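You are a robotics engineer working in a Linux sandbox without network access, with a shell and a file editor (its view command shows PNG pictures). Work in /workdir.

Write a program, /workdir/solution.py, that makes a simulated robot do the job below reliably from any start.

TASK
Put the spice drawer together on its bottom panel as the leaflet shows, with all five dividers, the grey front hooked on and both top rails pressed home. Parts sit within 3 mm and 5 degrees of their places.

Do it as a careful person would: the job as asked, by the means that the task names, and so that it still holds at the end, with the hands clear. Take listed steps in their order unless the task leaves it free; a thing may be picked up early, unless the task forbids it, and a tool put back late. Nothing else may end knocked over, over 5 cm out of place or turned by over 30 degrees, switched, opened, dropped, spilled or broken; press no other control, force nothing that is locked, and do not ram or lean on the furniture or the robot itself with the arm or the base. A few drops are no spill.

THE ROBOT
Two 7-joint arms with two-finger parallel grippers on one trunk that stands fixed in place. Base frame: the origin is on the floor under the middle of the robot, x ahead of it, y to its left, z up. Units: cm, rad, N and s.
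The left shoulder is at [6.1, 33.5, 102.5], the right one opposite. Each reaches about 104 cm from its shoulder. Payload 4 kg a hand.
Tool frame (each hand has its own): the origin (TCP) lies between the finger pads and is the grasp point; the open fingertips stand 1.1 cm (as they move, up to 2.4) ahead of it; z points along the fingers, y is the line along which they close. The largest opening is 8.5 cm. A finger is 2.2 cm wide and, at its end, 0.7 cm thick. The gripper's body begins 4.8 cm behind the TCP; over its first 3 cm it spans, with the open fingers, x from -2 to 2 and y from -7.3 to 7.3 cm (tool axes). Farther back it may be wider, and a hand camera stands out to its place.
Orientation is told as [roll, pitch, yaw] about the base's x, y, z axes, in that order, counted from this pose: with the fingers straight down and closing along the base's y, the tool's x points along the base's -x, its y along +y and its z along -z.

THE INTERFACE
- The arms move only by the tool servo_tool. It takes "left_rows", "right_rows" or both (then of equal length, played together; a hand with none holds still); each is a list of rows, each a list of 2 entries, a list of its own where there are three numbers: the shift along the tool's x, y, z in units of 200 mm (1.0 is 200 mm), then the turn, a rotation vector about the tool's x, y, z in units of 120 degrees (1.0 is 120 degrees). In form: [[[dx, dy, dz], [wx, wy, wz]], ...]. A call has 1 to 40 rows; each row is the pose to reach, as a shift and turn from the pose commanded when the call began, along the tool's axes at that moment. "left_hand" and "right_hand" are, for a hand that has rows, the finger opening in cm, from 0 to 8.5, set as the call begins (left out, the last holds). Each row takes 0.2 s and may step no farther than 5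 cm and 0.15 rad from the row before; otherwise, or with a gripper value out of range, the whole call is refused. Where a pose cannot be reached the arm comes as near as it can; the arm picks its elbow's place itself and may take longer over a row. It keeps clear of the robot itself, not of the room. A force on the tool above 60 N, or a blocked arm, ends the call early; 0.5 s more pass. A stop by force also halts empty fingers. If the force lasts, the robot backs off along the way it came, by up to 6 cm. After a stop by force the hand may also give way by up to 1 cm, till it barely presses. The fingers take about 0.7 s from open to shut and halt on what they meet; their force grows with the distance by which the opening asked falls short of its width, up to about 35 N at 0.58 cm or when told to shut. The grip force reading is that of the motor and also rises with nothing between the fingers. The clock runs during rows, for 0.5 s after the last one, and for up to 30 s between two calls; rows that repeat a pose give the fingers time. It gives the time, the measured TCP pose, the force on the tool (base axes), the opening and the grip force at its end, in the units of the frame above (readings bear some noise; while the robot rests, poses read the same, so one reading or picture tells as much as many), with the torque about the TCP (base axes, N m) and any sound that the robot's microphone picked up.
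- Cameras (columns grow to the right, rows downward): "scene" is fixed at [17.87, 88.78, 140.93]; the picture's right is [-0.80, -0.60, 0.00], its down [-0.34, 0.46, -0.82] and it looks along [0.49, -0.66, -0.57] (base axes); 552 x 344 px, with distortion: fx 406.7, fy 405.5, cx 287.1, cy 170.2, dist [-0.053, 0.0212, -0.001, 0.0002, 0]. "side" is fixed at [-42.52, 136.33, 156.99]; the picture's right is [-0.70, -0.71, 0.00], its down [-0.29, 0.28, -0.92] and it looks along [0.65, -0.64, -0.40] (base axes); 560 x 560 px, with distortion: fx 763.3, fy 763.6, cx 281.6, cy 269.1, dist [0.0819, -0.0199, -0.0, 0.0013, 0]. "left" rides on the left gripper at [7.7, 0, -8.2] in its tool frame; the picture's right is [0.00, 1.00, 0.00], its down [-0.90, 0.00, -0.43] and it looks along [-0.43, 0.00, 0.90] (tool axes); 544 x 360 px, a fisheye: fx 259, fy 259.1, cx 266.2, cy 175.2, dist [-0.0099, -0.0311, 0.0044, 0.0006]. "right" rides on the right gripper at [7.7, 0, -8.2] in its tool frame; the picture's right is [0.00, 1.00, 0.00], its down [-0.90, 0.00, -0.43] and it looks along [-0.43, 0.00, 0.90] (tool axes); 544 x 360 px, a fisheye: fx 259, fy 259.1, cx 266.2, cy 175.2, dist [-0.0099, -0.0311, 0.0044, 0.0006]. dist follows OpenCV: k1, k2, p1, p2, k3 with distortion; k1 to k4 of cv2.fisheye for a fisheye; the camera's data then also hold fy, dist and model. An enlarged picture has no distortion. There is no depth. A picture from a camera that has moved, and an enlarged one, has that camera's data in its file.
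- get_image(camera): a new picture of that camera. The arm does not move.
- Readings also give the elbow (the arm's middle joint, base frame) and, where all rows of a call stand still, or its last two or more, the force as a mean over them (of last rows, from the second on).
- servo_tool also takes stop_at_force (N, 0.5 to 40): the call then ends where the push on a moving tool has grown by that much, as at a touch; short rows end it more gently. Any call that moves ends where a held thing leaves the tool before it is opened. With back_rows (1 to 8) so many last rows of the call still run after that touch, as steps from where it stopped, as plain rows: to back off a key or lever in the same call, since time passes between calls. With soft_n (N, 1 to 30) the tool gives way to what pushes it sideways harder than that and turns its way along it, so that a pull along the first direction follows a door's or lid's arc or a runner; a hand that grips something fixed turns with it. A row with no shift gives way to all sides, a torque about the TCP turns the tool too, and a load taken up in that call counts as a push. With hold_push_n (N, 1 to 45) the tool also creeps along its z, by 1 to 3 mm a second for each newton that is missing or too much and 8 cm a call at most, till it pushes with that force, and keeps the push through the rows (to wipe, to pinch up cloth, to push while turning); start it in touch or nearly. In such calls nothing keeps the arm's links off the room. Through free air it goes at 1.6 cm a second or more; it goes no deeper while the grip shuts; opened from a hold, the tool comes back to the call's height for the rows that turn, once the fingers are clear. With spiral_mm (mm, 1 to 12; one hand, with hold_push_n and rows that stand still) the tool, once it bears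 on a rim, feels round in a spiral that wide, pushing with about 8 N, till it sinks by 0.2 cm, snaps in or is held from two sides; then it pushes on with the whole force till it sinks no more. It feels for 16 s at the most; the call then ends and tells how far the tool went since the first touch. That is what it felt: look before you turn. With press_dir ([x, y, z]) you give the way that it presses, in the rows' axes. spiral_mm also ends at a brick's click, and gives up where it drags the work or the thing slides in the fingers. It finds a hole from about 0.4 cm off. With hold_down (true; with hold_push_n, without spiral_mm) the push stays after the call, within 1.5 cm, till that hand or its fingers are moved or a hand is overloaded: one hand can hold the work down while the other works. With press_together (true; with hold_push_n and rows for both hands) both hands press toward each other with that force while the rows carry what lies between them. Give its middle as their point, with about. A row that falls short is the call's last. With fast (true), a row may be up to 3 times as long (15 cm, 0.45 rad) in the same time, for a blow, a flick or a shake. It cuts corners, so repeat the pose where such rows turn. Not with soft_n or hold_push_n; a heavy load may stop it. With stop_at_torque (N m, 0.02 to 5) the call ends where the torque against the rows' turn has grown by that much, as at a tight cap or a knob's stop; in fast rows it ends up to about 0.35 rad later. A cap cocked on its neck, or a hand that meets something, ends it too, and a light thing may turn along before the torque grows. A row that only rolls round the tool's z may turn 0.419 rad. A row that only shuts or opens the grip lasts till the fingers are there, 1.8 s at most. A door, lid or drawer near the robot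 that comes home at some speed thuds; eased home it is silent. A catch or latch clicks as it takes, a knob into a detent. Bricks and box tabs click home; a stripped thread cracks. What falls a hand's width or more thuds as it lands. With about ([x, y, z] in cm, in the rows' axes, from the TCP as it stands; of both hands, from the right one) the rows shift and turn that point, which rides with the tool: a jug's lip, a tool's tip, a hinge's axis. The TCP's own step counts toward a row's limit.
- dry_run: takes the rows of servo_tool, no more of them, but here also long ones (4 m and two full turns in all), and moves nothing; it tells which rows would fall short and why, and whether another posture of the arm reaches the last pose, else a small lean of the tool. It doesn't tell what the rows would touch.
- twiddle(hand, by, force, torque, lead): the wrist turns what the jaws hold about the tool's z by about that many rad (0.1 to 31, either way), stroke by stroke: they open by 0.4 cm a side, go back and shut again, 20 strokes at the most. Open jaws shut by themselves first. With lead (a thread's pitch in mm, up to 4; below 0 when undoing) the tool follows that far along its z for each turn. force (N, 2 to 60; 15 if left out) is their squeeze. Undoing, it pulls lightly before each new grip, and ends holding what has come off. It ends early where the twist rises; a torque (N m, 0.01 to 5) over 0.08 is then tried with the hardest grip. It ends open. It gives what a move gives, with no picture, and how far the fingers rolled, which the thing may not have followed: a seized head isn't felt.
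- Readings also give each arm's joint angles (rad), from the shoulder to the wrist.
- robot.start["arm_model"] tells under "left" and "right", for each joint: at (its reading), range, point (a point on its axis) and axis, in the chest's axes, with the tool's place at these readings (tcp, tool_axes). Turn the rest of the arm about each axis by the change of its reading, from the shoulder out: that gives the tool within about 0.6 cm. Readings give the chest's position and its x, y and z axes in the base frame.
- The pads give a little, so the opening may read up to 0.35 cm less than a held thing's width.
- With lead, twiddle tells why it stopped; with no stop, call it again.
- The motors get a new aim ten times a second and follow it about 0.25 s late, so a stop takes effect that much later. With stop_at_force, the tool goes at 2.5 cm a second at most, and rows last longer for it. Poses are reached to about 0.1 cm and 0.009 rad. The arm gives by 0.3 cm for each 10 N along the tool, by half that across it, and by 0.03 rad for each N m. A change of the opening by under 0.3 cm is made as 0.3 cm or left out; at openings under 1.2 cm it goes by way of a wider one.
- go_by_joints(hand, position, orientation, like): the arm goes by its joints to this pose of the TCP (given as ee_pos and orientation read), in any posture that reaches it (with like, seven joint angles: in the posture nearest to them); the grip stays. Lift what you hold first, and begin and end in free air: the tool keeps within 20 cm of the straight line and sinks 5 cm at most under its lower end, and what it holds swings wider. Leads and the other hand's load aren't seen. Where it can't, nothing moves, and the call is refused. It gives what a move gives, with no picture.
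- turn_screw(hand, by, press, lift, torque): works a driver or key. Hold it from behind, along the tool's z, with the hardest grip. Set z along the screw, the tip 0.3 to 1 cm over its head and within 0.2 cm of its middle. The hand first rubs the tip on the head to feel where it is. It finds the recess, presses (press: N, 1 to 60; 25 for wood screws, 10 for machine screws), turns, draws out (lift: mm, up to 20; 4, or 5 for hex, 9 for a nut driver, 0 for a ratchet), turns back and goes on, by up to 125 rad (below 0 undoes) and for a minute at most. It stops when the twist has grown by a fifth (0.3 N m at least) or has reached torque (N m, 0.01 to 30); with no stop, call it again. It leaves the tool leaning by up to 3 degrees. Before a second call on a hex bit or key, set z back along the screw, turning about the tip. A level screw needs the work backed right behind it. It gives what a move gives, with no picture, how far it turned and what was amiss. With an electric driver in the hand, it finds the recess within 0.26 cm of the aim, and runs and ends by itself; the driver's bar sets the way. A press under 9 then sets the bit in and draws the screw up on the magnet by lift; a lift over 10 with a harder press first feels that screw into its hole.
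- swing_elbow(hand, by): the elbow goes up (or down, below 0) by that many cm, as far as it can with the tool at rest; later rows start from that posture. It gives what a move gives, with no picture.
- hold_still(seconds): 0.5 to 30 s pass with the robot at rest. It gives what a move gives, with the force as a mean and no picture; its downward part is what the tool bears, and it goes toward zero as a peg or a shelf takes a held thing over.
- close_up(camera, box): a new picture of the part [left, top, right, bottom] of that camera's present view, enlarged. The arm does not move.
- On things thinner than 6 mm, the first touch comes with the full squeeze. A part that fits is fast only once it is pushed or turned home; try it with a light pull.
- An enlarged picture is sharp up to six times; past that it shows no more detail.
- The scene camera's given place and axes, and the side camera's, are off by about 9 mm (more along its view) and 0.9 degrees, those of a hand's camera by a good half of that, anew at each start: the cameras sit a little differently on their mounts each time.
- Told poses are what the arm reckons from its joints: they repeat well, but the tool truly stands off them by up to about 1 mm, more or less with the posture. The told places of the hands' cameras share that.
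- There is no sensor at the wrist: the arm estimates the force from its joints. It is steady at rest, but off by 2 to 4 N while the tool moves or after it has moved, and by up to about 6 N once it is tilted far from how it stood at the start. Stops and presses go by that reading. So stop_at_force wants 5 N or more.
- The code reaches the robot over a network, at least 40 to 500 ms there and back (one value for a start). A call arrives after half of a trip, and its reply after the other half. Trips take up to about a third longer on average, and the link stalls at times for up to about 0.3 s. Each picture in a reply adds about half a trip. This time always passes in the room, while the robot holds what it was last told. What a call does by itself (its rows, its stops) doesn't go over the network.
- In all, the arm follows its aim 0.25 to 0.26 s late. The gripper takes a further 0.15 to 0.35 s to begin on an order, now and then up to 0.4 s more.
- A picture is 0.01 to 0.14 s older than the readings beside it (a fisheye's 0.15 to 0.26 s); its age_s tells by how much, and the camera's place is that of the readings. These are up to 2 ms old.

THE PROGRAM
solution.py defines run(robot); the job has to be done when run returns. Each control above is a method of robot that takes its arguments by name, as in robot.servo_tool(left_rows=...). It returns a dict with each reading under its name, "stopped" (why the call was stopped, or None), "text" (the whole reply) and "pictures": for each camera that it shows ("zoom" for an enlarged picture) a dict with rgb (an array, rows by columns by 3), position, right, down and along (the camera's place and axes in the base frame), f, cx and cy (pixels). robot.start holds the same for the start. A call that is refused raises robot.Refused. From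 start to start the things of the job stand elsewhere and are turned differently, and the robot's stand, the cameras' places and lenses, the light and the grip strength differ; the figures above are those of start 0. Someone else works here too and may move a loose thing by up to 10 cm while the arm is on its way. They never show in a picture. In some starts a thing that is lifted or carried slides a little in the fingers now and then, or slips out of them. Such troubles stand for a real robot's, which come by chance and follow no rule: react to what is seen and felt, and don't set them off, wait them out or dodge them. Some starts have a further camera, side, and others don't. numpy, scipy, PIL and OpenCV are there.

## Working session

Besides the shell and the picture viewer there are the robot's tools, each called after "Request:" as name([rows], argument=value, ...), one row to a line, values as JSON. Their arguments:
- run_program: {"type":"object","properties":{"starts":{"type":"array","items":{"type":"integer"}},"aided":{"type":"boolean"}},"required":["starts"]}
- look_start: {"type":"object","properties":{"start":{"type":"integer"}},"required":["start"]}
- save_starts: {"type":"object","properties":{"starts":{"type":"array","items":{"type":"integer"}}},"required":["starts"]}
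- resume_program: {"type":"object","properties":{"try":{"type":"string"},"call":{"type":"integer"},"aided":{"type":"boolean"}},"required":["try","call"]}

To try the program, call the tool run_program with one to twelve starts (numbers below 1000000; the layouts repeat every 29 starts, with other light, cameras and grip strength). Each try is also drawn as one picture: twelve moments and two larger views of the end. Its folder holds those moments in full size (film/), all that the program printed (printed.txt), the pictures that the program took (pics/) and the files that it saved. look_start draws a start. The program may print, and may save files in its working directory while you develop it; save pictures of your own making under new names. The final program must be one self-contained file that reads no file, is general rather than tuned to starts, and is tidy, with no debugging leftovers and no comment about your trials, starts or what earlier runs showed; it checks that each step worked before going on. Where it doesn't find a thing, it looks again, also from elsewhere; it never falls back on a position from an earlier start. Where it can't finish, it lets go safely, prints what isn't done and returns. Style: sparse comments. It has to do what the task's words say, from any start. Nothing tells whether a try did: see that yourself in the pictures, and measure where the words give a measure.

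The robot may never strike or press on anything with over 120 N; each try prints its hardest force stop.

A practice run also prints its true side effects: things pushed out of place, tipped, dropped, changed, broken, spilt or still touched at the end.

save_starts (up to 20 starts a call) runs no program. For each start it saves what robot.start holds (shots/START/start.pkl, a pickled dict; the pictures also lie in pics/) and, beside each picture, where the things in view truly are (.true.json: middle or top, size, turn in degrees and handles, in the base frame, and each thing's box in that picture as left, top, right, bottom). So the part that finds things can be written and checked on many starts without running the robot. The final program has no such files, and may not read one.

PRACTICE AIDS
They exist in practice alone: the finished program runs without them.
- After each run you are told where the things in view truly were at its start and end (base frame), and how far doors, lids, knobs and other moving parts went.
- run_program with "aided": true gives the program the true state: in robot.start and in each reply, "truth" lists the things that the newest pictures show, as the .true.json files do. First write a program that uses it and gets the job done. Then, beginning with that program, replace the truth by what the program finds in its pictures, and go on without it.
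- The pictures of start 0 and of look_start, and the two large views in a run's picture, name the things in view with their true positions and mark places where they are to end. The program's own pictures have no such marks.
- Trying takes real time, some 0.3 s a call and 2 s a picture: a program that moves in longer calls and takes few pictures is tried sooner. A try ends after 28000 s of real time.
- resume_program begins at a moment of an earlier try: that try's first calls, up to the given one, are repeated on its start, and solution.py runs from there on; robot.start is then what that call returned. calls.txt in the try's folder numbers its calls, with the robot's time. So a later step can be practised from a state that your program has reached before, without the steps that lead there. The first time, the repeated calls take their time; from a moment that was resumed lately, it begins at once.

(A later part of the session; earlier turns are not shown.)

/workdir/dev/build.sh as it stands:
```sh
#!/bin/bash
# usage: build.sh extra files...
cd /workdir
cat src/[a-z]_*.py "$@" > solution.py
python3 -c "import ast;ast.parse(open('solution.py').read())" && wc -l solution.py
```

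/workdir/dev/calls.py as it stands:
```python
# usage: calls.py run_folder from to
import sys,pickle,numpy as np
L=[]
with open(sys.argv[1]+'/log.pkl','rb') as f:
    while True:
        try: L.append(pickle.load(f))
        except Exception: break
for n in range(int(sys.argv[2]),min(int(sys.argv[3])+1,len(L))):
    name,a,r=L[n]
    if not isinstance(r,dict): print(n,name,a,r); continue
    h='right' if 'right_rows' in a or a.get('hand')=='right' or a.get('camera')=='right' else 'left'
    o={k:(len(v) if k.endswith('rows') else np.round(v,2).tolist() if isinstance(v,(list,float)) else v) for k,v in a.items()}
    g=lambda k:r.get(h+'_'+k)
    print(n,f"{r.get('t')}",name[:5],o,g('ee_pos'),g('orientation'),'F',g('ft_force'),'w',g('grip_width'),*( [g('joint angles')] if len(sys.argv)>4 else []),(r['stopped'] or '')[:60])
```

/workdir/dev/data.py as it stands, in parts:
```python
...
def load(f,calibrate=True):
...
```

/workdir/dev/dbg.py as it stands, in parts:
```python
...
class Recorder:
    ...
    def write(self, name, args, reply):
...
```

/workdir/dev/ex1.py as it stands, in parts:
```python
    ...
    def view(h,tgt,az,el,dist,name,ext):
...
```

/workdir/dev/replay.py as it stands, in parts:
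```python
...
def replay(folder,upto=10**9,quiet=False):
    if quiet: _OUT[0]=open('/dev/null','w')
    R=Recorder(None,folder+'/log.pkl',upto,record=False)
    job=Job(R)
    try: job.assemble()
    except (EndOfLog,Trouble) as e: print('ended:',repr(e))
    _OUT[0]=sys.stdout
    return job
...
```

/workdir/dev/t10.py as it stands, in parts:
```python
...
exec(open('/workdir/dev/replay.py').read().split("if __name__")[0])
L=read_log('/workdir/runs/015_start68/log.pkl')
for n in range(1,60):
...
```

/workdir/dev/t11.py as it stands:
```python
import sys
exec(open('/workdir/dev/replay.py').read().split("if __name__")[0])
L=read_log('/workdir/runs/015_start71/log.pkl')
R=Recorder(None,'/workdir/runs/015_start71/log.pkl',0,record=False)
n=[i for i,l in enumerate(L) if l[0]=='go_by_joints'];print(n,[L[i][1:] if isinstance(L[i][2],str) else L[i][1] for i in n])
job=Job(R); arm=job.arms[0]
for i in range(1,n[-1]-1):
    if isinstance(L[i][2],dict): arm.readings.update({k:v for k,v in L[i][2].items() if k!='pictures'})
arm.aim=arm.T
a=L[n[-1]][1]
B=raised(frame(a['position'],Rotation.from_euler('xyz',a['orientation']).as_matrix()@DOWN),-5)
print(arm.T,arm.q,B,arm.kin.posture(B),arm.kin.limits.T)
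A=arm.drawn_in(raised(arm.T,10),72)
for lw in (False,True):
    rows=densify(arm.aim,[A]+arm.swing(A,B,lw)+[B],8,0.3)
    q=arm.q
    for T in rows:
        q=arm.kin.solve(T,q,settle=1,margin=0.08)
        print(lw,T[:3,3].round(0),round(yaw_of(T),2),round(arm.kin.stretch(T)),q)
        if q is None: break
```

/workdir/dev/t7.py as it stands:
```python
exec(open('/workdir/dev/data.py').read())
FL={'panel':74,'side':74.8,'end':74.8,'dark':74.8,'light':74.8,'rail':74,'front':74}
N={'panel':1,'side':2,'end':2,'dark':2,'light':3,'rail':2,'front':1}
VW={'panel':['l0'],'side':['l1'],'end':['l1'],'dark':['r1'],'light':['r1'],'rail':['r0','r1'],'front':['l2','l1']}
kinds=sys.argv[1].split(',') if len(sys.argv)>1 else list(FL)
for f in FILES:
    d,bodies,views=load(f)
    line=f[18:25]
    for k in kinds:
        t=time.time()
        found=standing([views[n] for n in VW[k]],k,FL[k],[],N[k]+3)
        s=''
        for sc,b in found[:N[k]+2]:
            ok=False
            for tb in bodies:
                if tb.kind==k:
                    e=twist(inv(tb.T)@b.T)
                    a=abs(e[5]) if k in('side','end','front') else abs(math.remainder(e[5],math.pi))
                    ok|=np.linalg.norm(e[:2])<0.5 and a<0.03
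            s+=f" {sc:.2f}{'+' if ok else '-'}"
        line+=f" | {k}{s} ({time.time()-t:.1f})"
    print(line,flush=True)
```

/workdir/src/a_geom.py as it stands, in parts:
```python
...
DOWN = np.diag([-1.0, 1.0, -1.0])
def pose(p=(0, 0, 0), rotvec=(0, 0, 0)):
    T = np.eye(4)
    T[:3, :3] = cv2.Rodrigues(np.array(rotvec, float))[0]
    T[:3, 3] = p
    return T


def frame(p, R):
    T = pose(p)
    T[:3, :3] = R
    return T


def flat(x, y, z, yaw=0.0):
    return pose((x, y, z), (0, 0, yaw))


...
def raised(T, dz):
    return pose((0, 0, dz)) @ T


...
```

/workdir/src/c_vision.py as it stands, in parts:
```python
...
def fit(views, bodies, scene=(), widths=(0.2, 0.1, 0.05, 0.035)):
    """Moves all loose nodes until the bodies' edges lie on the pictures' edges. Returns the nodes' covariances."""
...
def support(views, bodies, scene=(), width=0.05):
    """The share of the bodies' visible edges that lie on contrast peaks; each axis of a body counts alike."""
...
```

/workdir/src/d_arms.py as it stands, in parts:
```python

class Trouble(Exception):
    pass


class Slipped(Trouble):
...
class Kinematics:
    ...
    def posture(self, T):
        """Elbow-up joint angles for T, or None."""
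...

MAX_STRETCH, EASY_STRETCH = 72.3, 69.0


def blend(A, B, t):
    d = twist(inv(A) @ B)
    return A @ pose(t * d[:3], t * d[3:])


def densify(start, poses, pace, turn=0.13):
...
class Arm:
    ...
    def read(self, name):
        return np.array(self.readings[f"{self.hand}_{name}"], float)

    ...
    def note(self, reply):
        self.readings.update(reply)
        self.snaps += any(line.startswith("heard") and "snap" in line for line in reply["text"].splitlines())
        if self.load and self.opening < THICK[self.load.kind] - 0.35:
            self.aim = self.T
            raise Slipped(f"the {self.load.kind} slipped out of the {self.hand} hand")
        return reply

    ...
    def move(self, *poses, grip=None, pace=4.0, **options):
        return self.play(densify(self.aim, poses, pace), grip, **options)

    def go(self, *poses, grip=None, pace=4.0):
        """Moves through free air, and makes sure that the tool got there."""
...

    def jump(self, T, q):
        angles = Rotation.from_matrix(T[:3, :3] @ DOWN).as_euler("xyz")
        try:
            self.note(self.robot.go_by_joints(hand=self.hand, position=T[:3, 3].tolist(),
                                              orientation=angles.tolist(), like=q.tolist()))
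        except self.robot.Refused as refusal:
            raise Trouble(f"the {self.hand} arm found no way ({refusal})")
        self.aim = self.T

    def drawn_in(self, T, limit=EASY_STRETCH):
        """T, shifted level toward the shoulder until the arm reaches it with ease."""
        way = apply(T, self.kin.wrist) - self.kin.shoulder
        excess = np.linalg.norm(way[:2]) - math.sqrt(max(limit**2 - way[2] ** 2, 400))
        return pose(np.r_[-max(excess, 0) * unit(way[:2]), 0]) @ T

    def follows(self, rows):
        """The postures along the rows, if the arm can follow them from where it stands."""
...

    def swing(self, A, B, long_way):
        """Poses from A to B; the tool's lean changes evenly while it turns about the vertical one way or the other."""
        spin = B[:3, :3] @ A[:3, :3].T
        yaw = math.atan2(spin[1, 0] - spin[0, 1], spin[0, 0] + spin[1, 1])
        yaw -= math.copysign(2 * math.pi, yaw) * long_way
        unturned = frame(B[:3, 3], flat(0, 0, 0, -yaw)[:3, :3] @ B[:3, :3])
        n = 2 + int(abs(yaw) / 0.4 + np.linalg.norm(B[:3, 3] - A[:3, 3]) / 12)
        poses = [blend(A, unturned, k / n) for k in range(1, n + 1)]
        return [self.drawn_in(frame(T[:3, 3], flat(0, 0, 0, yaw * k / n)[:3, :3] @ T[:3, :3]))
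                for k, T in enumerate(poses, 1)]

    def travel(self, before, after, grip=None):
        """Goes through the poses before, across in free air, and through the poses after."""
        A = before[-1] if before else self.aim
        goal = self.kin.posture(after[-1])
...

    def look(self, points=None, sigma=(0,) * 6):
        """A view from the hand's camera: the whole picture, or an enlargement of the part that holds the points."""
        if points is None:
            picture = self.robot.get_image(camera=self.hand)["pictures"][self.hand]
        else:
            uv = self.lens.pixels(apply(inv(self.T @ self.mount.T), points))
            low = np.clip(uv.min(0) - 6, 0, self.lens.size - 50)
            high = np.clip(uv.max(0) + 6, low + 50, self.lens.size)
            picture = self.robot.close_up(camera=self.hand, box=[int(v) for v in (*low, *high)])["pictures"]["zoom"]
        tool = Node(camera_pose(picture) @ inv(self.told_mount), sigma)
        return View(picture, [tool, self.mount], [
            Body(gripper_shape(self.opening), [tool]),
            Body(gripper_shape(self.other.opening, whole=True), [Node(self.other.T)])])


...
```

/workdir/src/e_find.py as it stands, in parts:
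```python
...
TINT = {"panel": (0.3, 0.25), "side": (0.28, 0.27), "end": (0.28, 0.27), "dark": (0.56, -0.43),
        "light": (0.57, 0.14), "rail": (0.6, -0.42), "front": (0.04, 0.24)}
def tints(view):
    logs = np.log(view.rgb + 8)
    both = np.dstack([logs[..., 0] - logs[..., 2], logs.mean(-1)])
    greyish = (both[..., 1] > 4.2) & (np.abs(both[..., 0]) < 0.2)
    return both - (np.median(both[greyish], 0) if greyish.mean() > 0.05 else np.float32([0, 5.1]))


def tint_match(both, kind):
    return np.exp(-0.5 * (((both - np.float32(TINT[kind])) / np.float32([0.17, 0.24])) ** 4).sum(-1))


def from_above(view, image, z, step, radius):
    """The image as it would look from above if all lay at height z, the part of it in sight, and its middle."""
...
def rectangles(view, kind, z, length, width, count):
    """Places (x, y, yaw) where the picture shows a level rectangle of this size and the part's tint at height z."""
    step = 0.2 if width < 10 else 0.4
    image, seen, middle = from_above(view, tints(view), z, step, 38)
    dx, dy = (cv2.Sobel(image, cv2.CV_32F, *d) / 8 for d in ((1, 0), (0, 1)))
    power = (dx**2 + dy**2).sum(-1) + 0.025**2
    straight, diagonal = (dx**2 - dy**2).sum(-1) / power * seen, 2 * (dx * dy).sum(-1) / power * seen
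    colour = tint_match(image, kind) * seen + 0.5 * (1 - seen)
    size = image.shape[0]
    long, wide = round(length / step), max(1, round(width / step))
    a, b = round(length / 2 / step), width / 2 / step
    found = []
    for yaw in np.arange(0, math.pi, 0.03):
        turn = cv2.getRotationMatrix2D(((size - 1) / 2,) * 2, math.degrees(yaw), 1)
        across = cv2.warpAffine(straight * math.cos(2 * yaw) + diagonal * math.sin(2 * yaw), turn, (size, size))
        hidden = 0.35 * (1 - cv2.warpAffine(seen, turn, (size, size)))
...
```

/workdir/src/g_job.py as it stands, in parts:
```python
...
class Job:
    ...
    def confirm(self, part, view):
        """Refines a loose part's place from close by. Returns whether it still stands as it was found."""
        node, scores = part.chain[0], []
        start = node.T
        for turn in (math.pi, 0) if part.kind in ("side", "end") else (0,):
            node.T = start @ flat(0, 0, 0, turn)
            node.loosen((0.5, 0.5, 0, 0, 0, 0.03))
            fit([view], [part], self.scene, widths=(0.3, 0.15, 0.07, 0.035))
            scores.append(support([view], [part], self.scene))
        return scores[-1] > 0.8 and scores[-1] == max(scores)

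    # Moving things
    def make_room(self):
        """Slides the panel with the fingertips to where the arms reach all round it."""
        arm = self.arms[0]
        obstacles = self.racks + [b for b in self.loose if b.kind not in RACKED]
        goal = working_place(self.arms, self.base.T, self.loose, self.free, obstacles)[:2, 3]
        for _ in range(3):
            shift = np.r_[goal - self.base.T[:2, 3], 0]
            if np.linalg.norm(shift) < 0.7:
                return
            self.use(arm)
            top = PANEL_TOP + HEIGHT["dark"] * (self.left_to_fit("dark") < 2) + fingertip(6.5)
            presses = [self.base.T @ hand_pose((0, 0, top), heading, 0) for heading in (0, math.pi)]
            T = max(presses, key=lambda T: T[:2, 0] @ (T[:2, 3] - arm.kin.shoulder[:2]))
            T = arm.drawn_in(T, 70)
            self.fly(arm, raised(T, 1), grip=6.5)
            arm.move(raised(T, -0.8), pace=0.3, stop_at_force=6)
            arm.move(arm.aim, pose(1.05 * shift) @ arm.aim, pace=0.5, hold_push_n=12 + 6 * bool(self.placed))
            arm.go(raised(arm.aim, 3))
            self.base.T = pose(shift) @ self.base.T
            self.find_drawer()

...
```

```bash
cd /workdir; python3 - <<'E'
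import re
def sub(f,a,b):
    s=open(f).read(); assert s.count(a)==1,(f,a,s.count(a)); open(f,'w').write(s.replace(a,b))
sub('src/d_arms.py','''    def swing(self, A, B, long_way):
        """Poses from A to B; the tool's lean changes evenly while it turns about the vertical one way or the other."""''','''    def swing(self, A, B, long_way, lag):
        """Poses from A to B. The tool turns about the vertical one way or the other, early (lag < 1) or late."""''')
sub('src/d_arms.py','''        n = 2 + int(abs(yaw) / 0.4 + np.linalg.norm(B[:3, 3] - A[:3, 3]) / 12)
        poses = [blend(A, unturned, k / n) for k in range(1, n + 1)]
        return [self.drawn_in(frame(T[:3, 3], flat(0, 0, 0, yaw * k / n)[:3, :3] @ T[:3, :3]))
                for k, T in enumerate(poses, 1)]
''','''        n = 2 + int(abs(yaw) / 0.4 + np.linalg.norm(B[:3, 3] - A[:3, 3]) / 12)
        poses = []
        for t in np.linspace(0, 1, n + 1)[1:]:
            T = blend(A, unturned, min(t, 1 - (1 - t) ** (1 / lag), t ** (1 / lag)) if lag < 1 else 1 - (1 - t) ** lag)
            turn = yaw * (t**lag if lag > 1 else 1 - (1 - t) ** (1 / lag))
            poses.append(self.drawn_in(frame(T[:3, 3], flat(0, 0, 0, turn)[:3, :3] @ T[:3, :3])))
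        return poses
''')
s=open('src/d_arms.py').read()
a=s.index('    def swing'); b=s.index('    def look')
s=s[:a]+'''    def swing(self, A, B, long_way, lead):
        """Poses from A to B. The tool turns about the vertical one way or the other, ahead of its shift by lead."""
        spin = B[:3, :3] @ A[:3, :3].T
        yaw = math.atan2(spin[1, 0] - spin[0, 1], spin[0, 0] + spin[1, 1])
        yaw -= math.copysign(2 * math.pi, yaw) * long_way
        unturned = frame(B[:3, 3], flat(0, 0, 0, -yaw)[:3, :3] @ B[:3, :3])
        poses = []
        for t in np.linspace(0, 1, 3 + int(abs(yaw) / 0.4 + np.linalg.norm(B[:3, 3] - A[:3, 3]) / 12))[1:]:
            T = blend(A, unturned, t - lead * t * (1 - t))
            turn = flat(0, 0, 0, yaw * (t + lead * t * (1 - t)))
            poses.append(self.drawn_in(frame(T[:3, 3], turn[:3, :3] @ T[:3, :3])))
        return poses

    def travel(self, before, after, grip=None):
        """Goes through the poses before, across in free air, and through the poses after."""
        A = before[-1] if before else self.aim
        goal, routes = self.kin.posture(after[-1]), []
        for long_way, lead in itertools.product((False, True), (0, 1, -1)):
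            poses = list(before) + self.swing(A, after[0], long_way, lead) + list(after)
            postures = self.follows(densify(self.aim, poses, 8, 0.3))
            if postures and (goal is None or np.abs(postures[-1] - goal).max() < 1.5):
                return self.go(*poses, grip=grip)
            routes += [poses] * bool(postures)
        if not (routes and self.load):
            rise = 12 if self.load else 5
            self.go(*before, self.drawn_in(raised(A, rise)), grip=grip)
            if self.jump(self.drawn_in(raised(after[0], rise))):
                return self.go(*after)
        if not routes:
            raise Trouble(f"the {self.hand} arm finds no way there")
        self.go(*routes[0], grip=grip)

'''+s[b:]
a=s.index('    def jump'); b=s.index('    def drawn_in')
s=s[:a]+'''    def jump(self, T):
        """Goes to T by the joints, into the usual posture. Returns whether the robot took that."""
        q, angles = self.kin.posture(T), Rotation.from_matrix(T[:3, :3] @ DOWN).as_euler("xyz")
        try:
            self.note(self.robot.go_by_joints(hand=self.hand, position=T[:3, 3].tolist(), orientation=angles.tolist(),
                                              **({} if q is None else {"like": q.tolist()})))
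        except self.robot.Refused:
            return False
        self.aim = self.T
        return True

'''+s[b:]
s=s.replace('''MAX_STRETCH, EASY_STRETCH = 72.3, 69.0


''','').replace('''

class Trouble(Exception):''','''

MAX_STRETCH, EASY_STRETCH = 72.3, 69.0


class Trouble(Exception):''',1)
open('src/d_arms.py','w').write(s)
sub('src/e_find.py','''    return both - (np.median(both[greyish], 0) if greyish.mean() > 0.05 else np.float32([0, 5.1]))


def tint_match(both, kind):
    return np.exp(-0.5 * (((both - np.float32(TINT[kind])) / np.float32([0.17, 0.24])) ** 4).sum(-1))
''','''    return both - (np.median(both[greyish], 0) if greyish.mean() > 0.05 else np.float32([0, 5.1]))


def tint_match(both, glare, kind):
    """How like the part's colour each pixel is. Where the picture is overexposed, it may read too low."""
    off = (both - np.float32(TINT[kind])) / np.float32([0.17, 0.24])
    return np.exp(-0.5 * (np.where(glare[..., None], np.maximum(off, 0), off) ** 4).sum(-1))
''')
sub('src/e_find.py','''    image, seen, middle = from_above(view, tints(view), z, step, 38)
''','''    image, seen, middle = from_above(view, np.dstack([tints(view), view.rgb[..., 0]]), z, step, 38)
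    image, glare = image[..., :2].copy(), image[..., 2] > 246
''')
sub('src/e_find.py','tint_match(image, kind) * seen','tint_match(image, glare, kind) * seen')
E
python3 dev/t11.py 2>&1 | head -3 | cut -c1-100; cat > dev/t12.py <<'E'
import sys
exec(open('/workdir/dev/replay.py').read().split("if __name__")[0])
job=replay('/workdir/runs/015_start68',17)
E
python3 dev/t12.py | cut -c1-200; python3 dev/t7.py side,end,panel | cut -c1-200
```

```text
[73, 379] [{'hand': 'left', 'position': [65.16894186174407, 42.78517971641908, 94.50189048156408], '
[[  0.645  -0.223   0.731  71.35 ]
 [ -0.147  -0.975  -0.168 -26.29 ]
  [2-5] view_of((65.000,20.000), left) -> view 
      cand panel 0.92@68,14/-98 0.91@68,15/82 0.54@68,15/172 0.54@68,14/172 0.39@69,18/172 0.35@69,18/82
  [0-5] find_drawer() -> None panel@[68.01 14.29 74.45]/82.4 true panel[68.0, 14.1, 75.2]/-8/t0/z[74.0, 76.4]
  [5-13] calibrate(left) -> None [ 0.178 -0.066  0.587 -0.005  0.001 -0.002] panel@[67.89 14.07 74.01]/82.6
  [13-15] view_of((69.889,-10.934)) -> view 
      cand dark 0.99@66,-15/1 0.99@66,-7/1 0.73@60,-7/2 0.42@71,-30/1 0.36@70,-25/13
      cand light 1.00@66,-11/1 0.98@66,-18/1 0.92@66,-4/1 0.58@66,11/75 0.51@63,11/79 0.48@62,12/86
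  found (light@[ 65.73 -10.9   74.83]/1.5,dark@[ 65.83 -14.58  74.8 ]/1.5,dark@[65.65 -7.21 74.8 ]/1.4,light@[ 65.9  -18.29  74.83]/1.4,light@[65.53 -3.53 74.82]/1.4)
  [15-17] view_of((69.889,42.066)) -> view 
      cand side 0.98@71,38/-2 0.92@71,46/178 0.57@71,38/178 0.51@69,33/-2 0.49@72,33/-2 0.47@70,33/178
      cand end 1.00@71,33/178 0.96@71,42/-2 0.73@71,33/-2 0.69@71,42/178 0.54@73,38/-2 0.52@73,38/178
  found (end@[70.89 33.29 74.85]/178.3,side@[70.99 37.63 74.85]/-1.6,end@[71.12 41.97 74.86]/-1.6,side@[71.24 46.3  74.83]/178.3)
ended: EndOfLog('end of log')
start29 | side 1.00+ 0.92+ 0.63- 0.58- (0.5) | end 0.98+ 0.95+ 0.75- 0.75- (0.5) | panel 0.92+ 0.92+ 0.51- (0.3)
start32 | side 0.97+ 0.65- 0.62- 0.62- (0.4) | end 1.00+ 1.00+ 0.75- 0.73- (0.4) | panel 0.95+ 0.95+ 0.53- (0.3)
start38 | side 0.99+ 0.95+ 0.64- 0.56- (0.4) | end 1.00+ 0.97+ 0.73- 0.69- (0.4) | panel 0.88+ 0.61- 0.53- (0.2)
start47 | side 0.99+ 0.97+ 0.66- 0.59- (0.4) | end 1.00+ 0.97+ 0.79- 0.78- (0.4) | panel 0.95+ 0.95+ 0.54- (0.2)
start30 | side 1.00+ 0.98+ 0.62- 0.58- (0.4) | end 1.00+ 0.99+ 0.74- 0.71- (0.4) | panel 0.93+ 0.59- 0.59- (0.2)
start31 | side 0.98+ 0.98+ 0.66- 0.62- (0.4) | end 1.00+ 1.00+ 0.75- 0.68- (0.4) | panel 0.96+ 0.96+ 0.56- (0.2)
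start33 | side 0.96+ 0.91+ 0.61- 0.54- (0.4) | end 1.00+ 1.00+ 0.72- 0.72- (0.4) | panel 0.90+ 0.90+ 0.65- (0.2)
start35 | side 1.00+ 0.96+ 0.59- 0.59- (0.4) | end 0.99+ 0.95+ 0.74- 0.71- (0.4) | panel 0.92+ 0.61- 0.61- (0.2)
start37 | side 1.00+ 0.99+ 0.61- 0.59- (0.4) | end 0.99+ 0.98+ 0.73- 0.73- (0.4) | panel 0.91+ 0.91+ 0.58- (0.3)
start40 | side 1.00+ 0.98+ 0.63- 0.59- (0.4) | end 0.99+ 0.99+ 0.72- 0.71- (0.4) | panel 0.95+ 0.53- 0.49- (0.2)
start42 | side 0.99+ 0.99+ 0.62- 0.56- (0.4) | end 1.00+ 0.99+ 0.74- 0.72- (0.4) | panel 0.91+ 0.91+ 0.67- (0.2)
start50 | side 1.00+ 0.96+ 0.59- 0.58- (0.4) | end 1.00+ 0.99+ 0.80- 0.72- (0.4) | panel 0.96+ 0.96+ 0.63- (0.2)
start52 | side 0.99+ 0.98+ 0.63- 0.61- (0.4) | end 1.00+ 1.00+ 0.80- 0.74- (0.4) | panel 0.95+ 0.94+ 0.55- (0.2)
start53 | side 1.00+ 0.94+ 0.66- 0.62- (0.4) | end 0.96+ 0.96+ 0.77- 0.73- (0.4) | panel 0.96+ 0.96+ 0.53- (0.2)
start55 | side 0.97+ 0.60- 0.56- 0.48- (0.4) | end 0.97+ 0.75- 0.66- 0.65- (0.4) | panel 0.90+ 0.90+ 0.57- (0.2)
start56 | side 0.96+ 0.96+ 0.60- 0.58- (0.5) | end 1.00+ 0.98+ 0.74- 0.73- (0.4) | panel 0.93+ 0.93+ 0.60- (0.3)
```

```bash
cd /workdir; python3 dev/calls.py runs/015_start68 23 46 | cut -c1-260; grep -n "hold_push" dev/x*.py | head
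```

```text
23 None get_i {'camera': 'left'} None None F None w None 
24 64.6 servo {'left_rows': 25, 'left_hand': 6.5} [67.98, 14.05, 77.9] [0.0, -0.005, 1.444] F [0.3, -0.6, -0.3] w 6.53 
25 66.5 servo {'left_rows': 7, 'stop_at_force': 6} [67.92, 14.15, 76.93] [0.0, -0.005, 1.444] F [0.4, 1.4, 3.4] w 6.53 stopped in row 6 (left hand): the force on the tool changed 
26 70.9 servo {'left_rows': 14, 'hold_push_n': 12} [61.82, 13.99, 76.95] [0.0, 0.0, 1.44] F [-1.9, 0.7, 13.4] w 6.39 
27 72.3 servo {'left_rows': 1} [61.55, 14.12, 78.92] [-0.005, 0.0, 1.44] F [0.9, -1.7, 1.8] w 6.56 
28 73.2 servo {'left_rows': 1} [61.88, 14.03, 79.94] [0.005, -0.004, 1.44] F [1.0, -0.9, -1.0] w 6.56 
29 77.8 servo {'left_rows': 19, 'left_hand': 8.5} [54.0, 14.03, 100.01] [0.002, 0.497, -3.138] F [2.1, 1.8, -1.4] w 8.53 
30 None get_i {'camera': 'left'} None None F None w None 
31 83.4 servo {'left_rows': 19, 'left_hand': 6.5} [64.41, 13.75, 77.91] [0.003, -0.002, 1.436] F [1.3, -1.3, 0.2] w 6.53 
32 85.5 servo {'left_rows': 7, 'stop_at_force': 6} [64.39, 13.75, 76.93] [0.002, -0.002, 1.436] F [1.2, 0.8, 1.1] w 6.53 stopped in row 7 (left hand): the force on the tool changed 
33 87.7 servo {'left_rows': 7, 'hold_push_n': 12} [62.56, 13.97, 76.94] [-0.023, 0.0, 1.436] F [9.5, -0.6, 12.6] w 6.36 
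34 89.1 servo {'left_rows': 1} [61.86, 14.13, 78.87] [0.005, 0.001, 1.436] F [1.0, -0.1, 0.0] w 6.49 
35 90.0 servo {'left_rows': 1} [62.57, 13.93, 80.0] [-0.019, -0.003, 1.438] F [0.8, -0.5, -0.2] w 6.49 
36 94.5 servo {'left_rows': 19, 'left_hand': 8.5} [53.79, 14.01, 100.02] [0.0, 0.504, -3.14] F [1.4, 0.3, -2.2] w 8.47 
37 None get_i {'camera': 'left'} None None F None w None 
38 100.3 servo {'left_rows': 19, 'left_hand': 6.5} [62.7, 13.99, 78.02] [-0.005, -0.002, 1.431] F [1.3, -0.1, -1.3] w 6.49 
39 102.3 servo {'left_rows': 7, 'stop_at_force': 6} [62.65, 13.97, 76.94] [-0.003, -0.002, 1.431] F [-0.5, 0.1, 2.3] w 6.49 stopped in row 6 (left hand): the force on the tool changed 
40 103.6 servo {'left_rows': 3, 'hold_push_n': 12} [62.24, 14.03, 76.87] [-0.017, 0.0, 1.431] F [6.4, -0.1, 7.0] w 6.6 
41 104.5 servo {'left_rows': 1} [61.8, 14.06, 79.21] [0.0, -0.001, 1.431] F [0.5, -0.5, 1.1] w 6.49 
42 105.4 servo {'left_rows': 1} [62.36, 14.02, 79.94] [-0.013, 0.0, 1.431] F [0.6, -0.9, -2.1] w 6.49 
43 106.3 servo {'left_rows': 1} [62.2, 14.04, 79.85] [-0.019, -0.005, 1.431] F [3.3, 0.7, -1.5] w 6.49 
44 110.9 servo {'left_rows': 19, 'left_hand': 8.5} [53.74, 14.04, 100.05] [0.003, 0.504, -3.135] F [2.6, 0.6, -0.7] w 8.47 
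45 111.9 servo {'left_rows': 1, 'left_hand': 8.5} [53.95, 14.11, 100.06] [-0.007, 0.503, 3.133] F [1.4, 0.2, -1.0] w 8.47 
46 None get_i {'camera': 'left'} None None F None w None 
dev/x1.py:21:    why=L.play([L.aim]*4+densify(L.aim,[pose((-7,0,0))@L.aim],0.7),hold_push_n=12)
dev/x2.py:218:        why = arm.play([arm.aim] * 8, hold_push_n=15)
dev/x3.py:226:        why = arm.play([arm.aim] * 8, hold_push_n=10, press_dir=(-arm.aim[2, :3]).tolist())
dev/x3.py:257:                why = arm.play([arm.aim] * 10, hold_push_n=force)
```

```bash
cd /workdir; cat > dev/sub.py <<'E'
def sub(f,a,b):
    f='/workdir/src/'+f
    s=open(f).read(); assert s.count(a)==1,(f,a,s.count(a)); open(f,'w').write(s.replace(a,b))
def cut(f,a,b,new):
    f='/workdir/src/'+f
    s=open(f).read(); i=s.index(a); j=s.index(b,i) if b else len(s); open(f,'w').write(s[:i]+new+s[j:])
E
python3 - <<'E'
exec(open('/workdir/dev/sub.py').read())
sub('g_job.py','''            arm.move(arm.aim, pose(1.05 * shift) @ arm.aim, pace=0.5, hold_push_n=12 + 6 * bool(self.placed))
            arm.go(raised(arm.aim, 3))
''','''            arm.move(*[arm.aim] * 5, pose(1.05 * shift) @ arm.aim, pace=0.5, hold_push_n=20)
            arm.aim = frame(arm.T[:3, 3], T[:3, :3])
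            arm.move(raised(arm.aim, 1), pace=0.3)
            arm.go(frame(arm.T[:3, 3] + (0, 0, 2), T[:3, :3]))
''')
sub('d_arms.py','''            self.aim = self.T
            raise Slipped(f"the {self.load.kind} slipped out of the {self.hand} hand")
''','''            part, self.load, self.aim = self.load, None, self.T
            raise Slipped(f"the {part.kind} slipped out of the {self.hand} hand")
''')
sub('g_job.py','''            fit([view], [part], self.scene, widths=(0.3, 0.15, 0.07, 0.035))
            scores.append(support([view], [part], self.scene))
        return scores[-1] > 0.8 and scores[-1] == max(scores)
''','''            fit([view], [part], self.scene, widths=(0.3, 0.15, 0.07, 0.035))
            scores.append(support([view], [part], self.scene))
        return scores[-1] > 0.8 and scores[-1] == max(scores)
''')
E
dev/build.sh dev/dbg.py
```

```text
1408 solution.py
```

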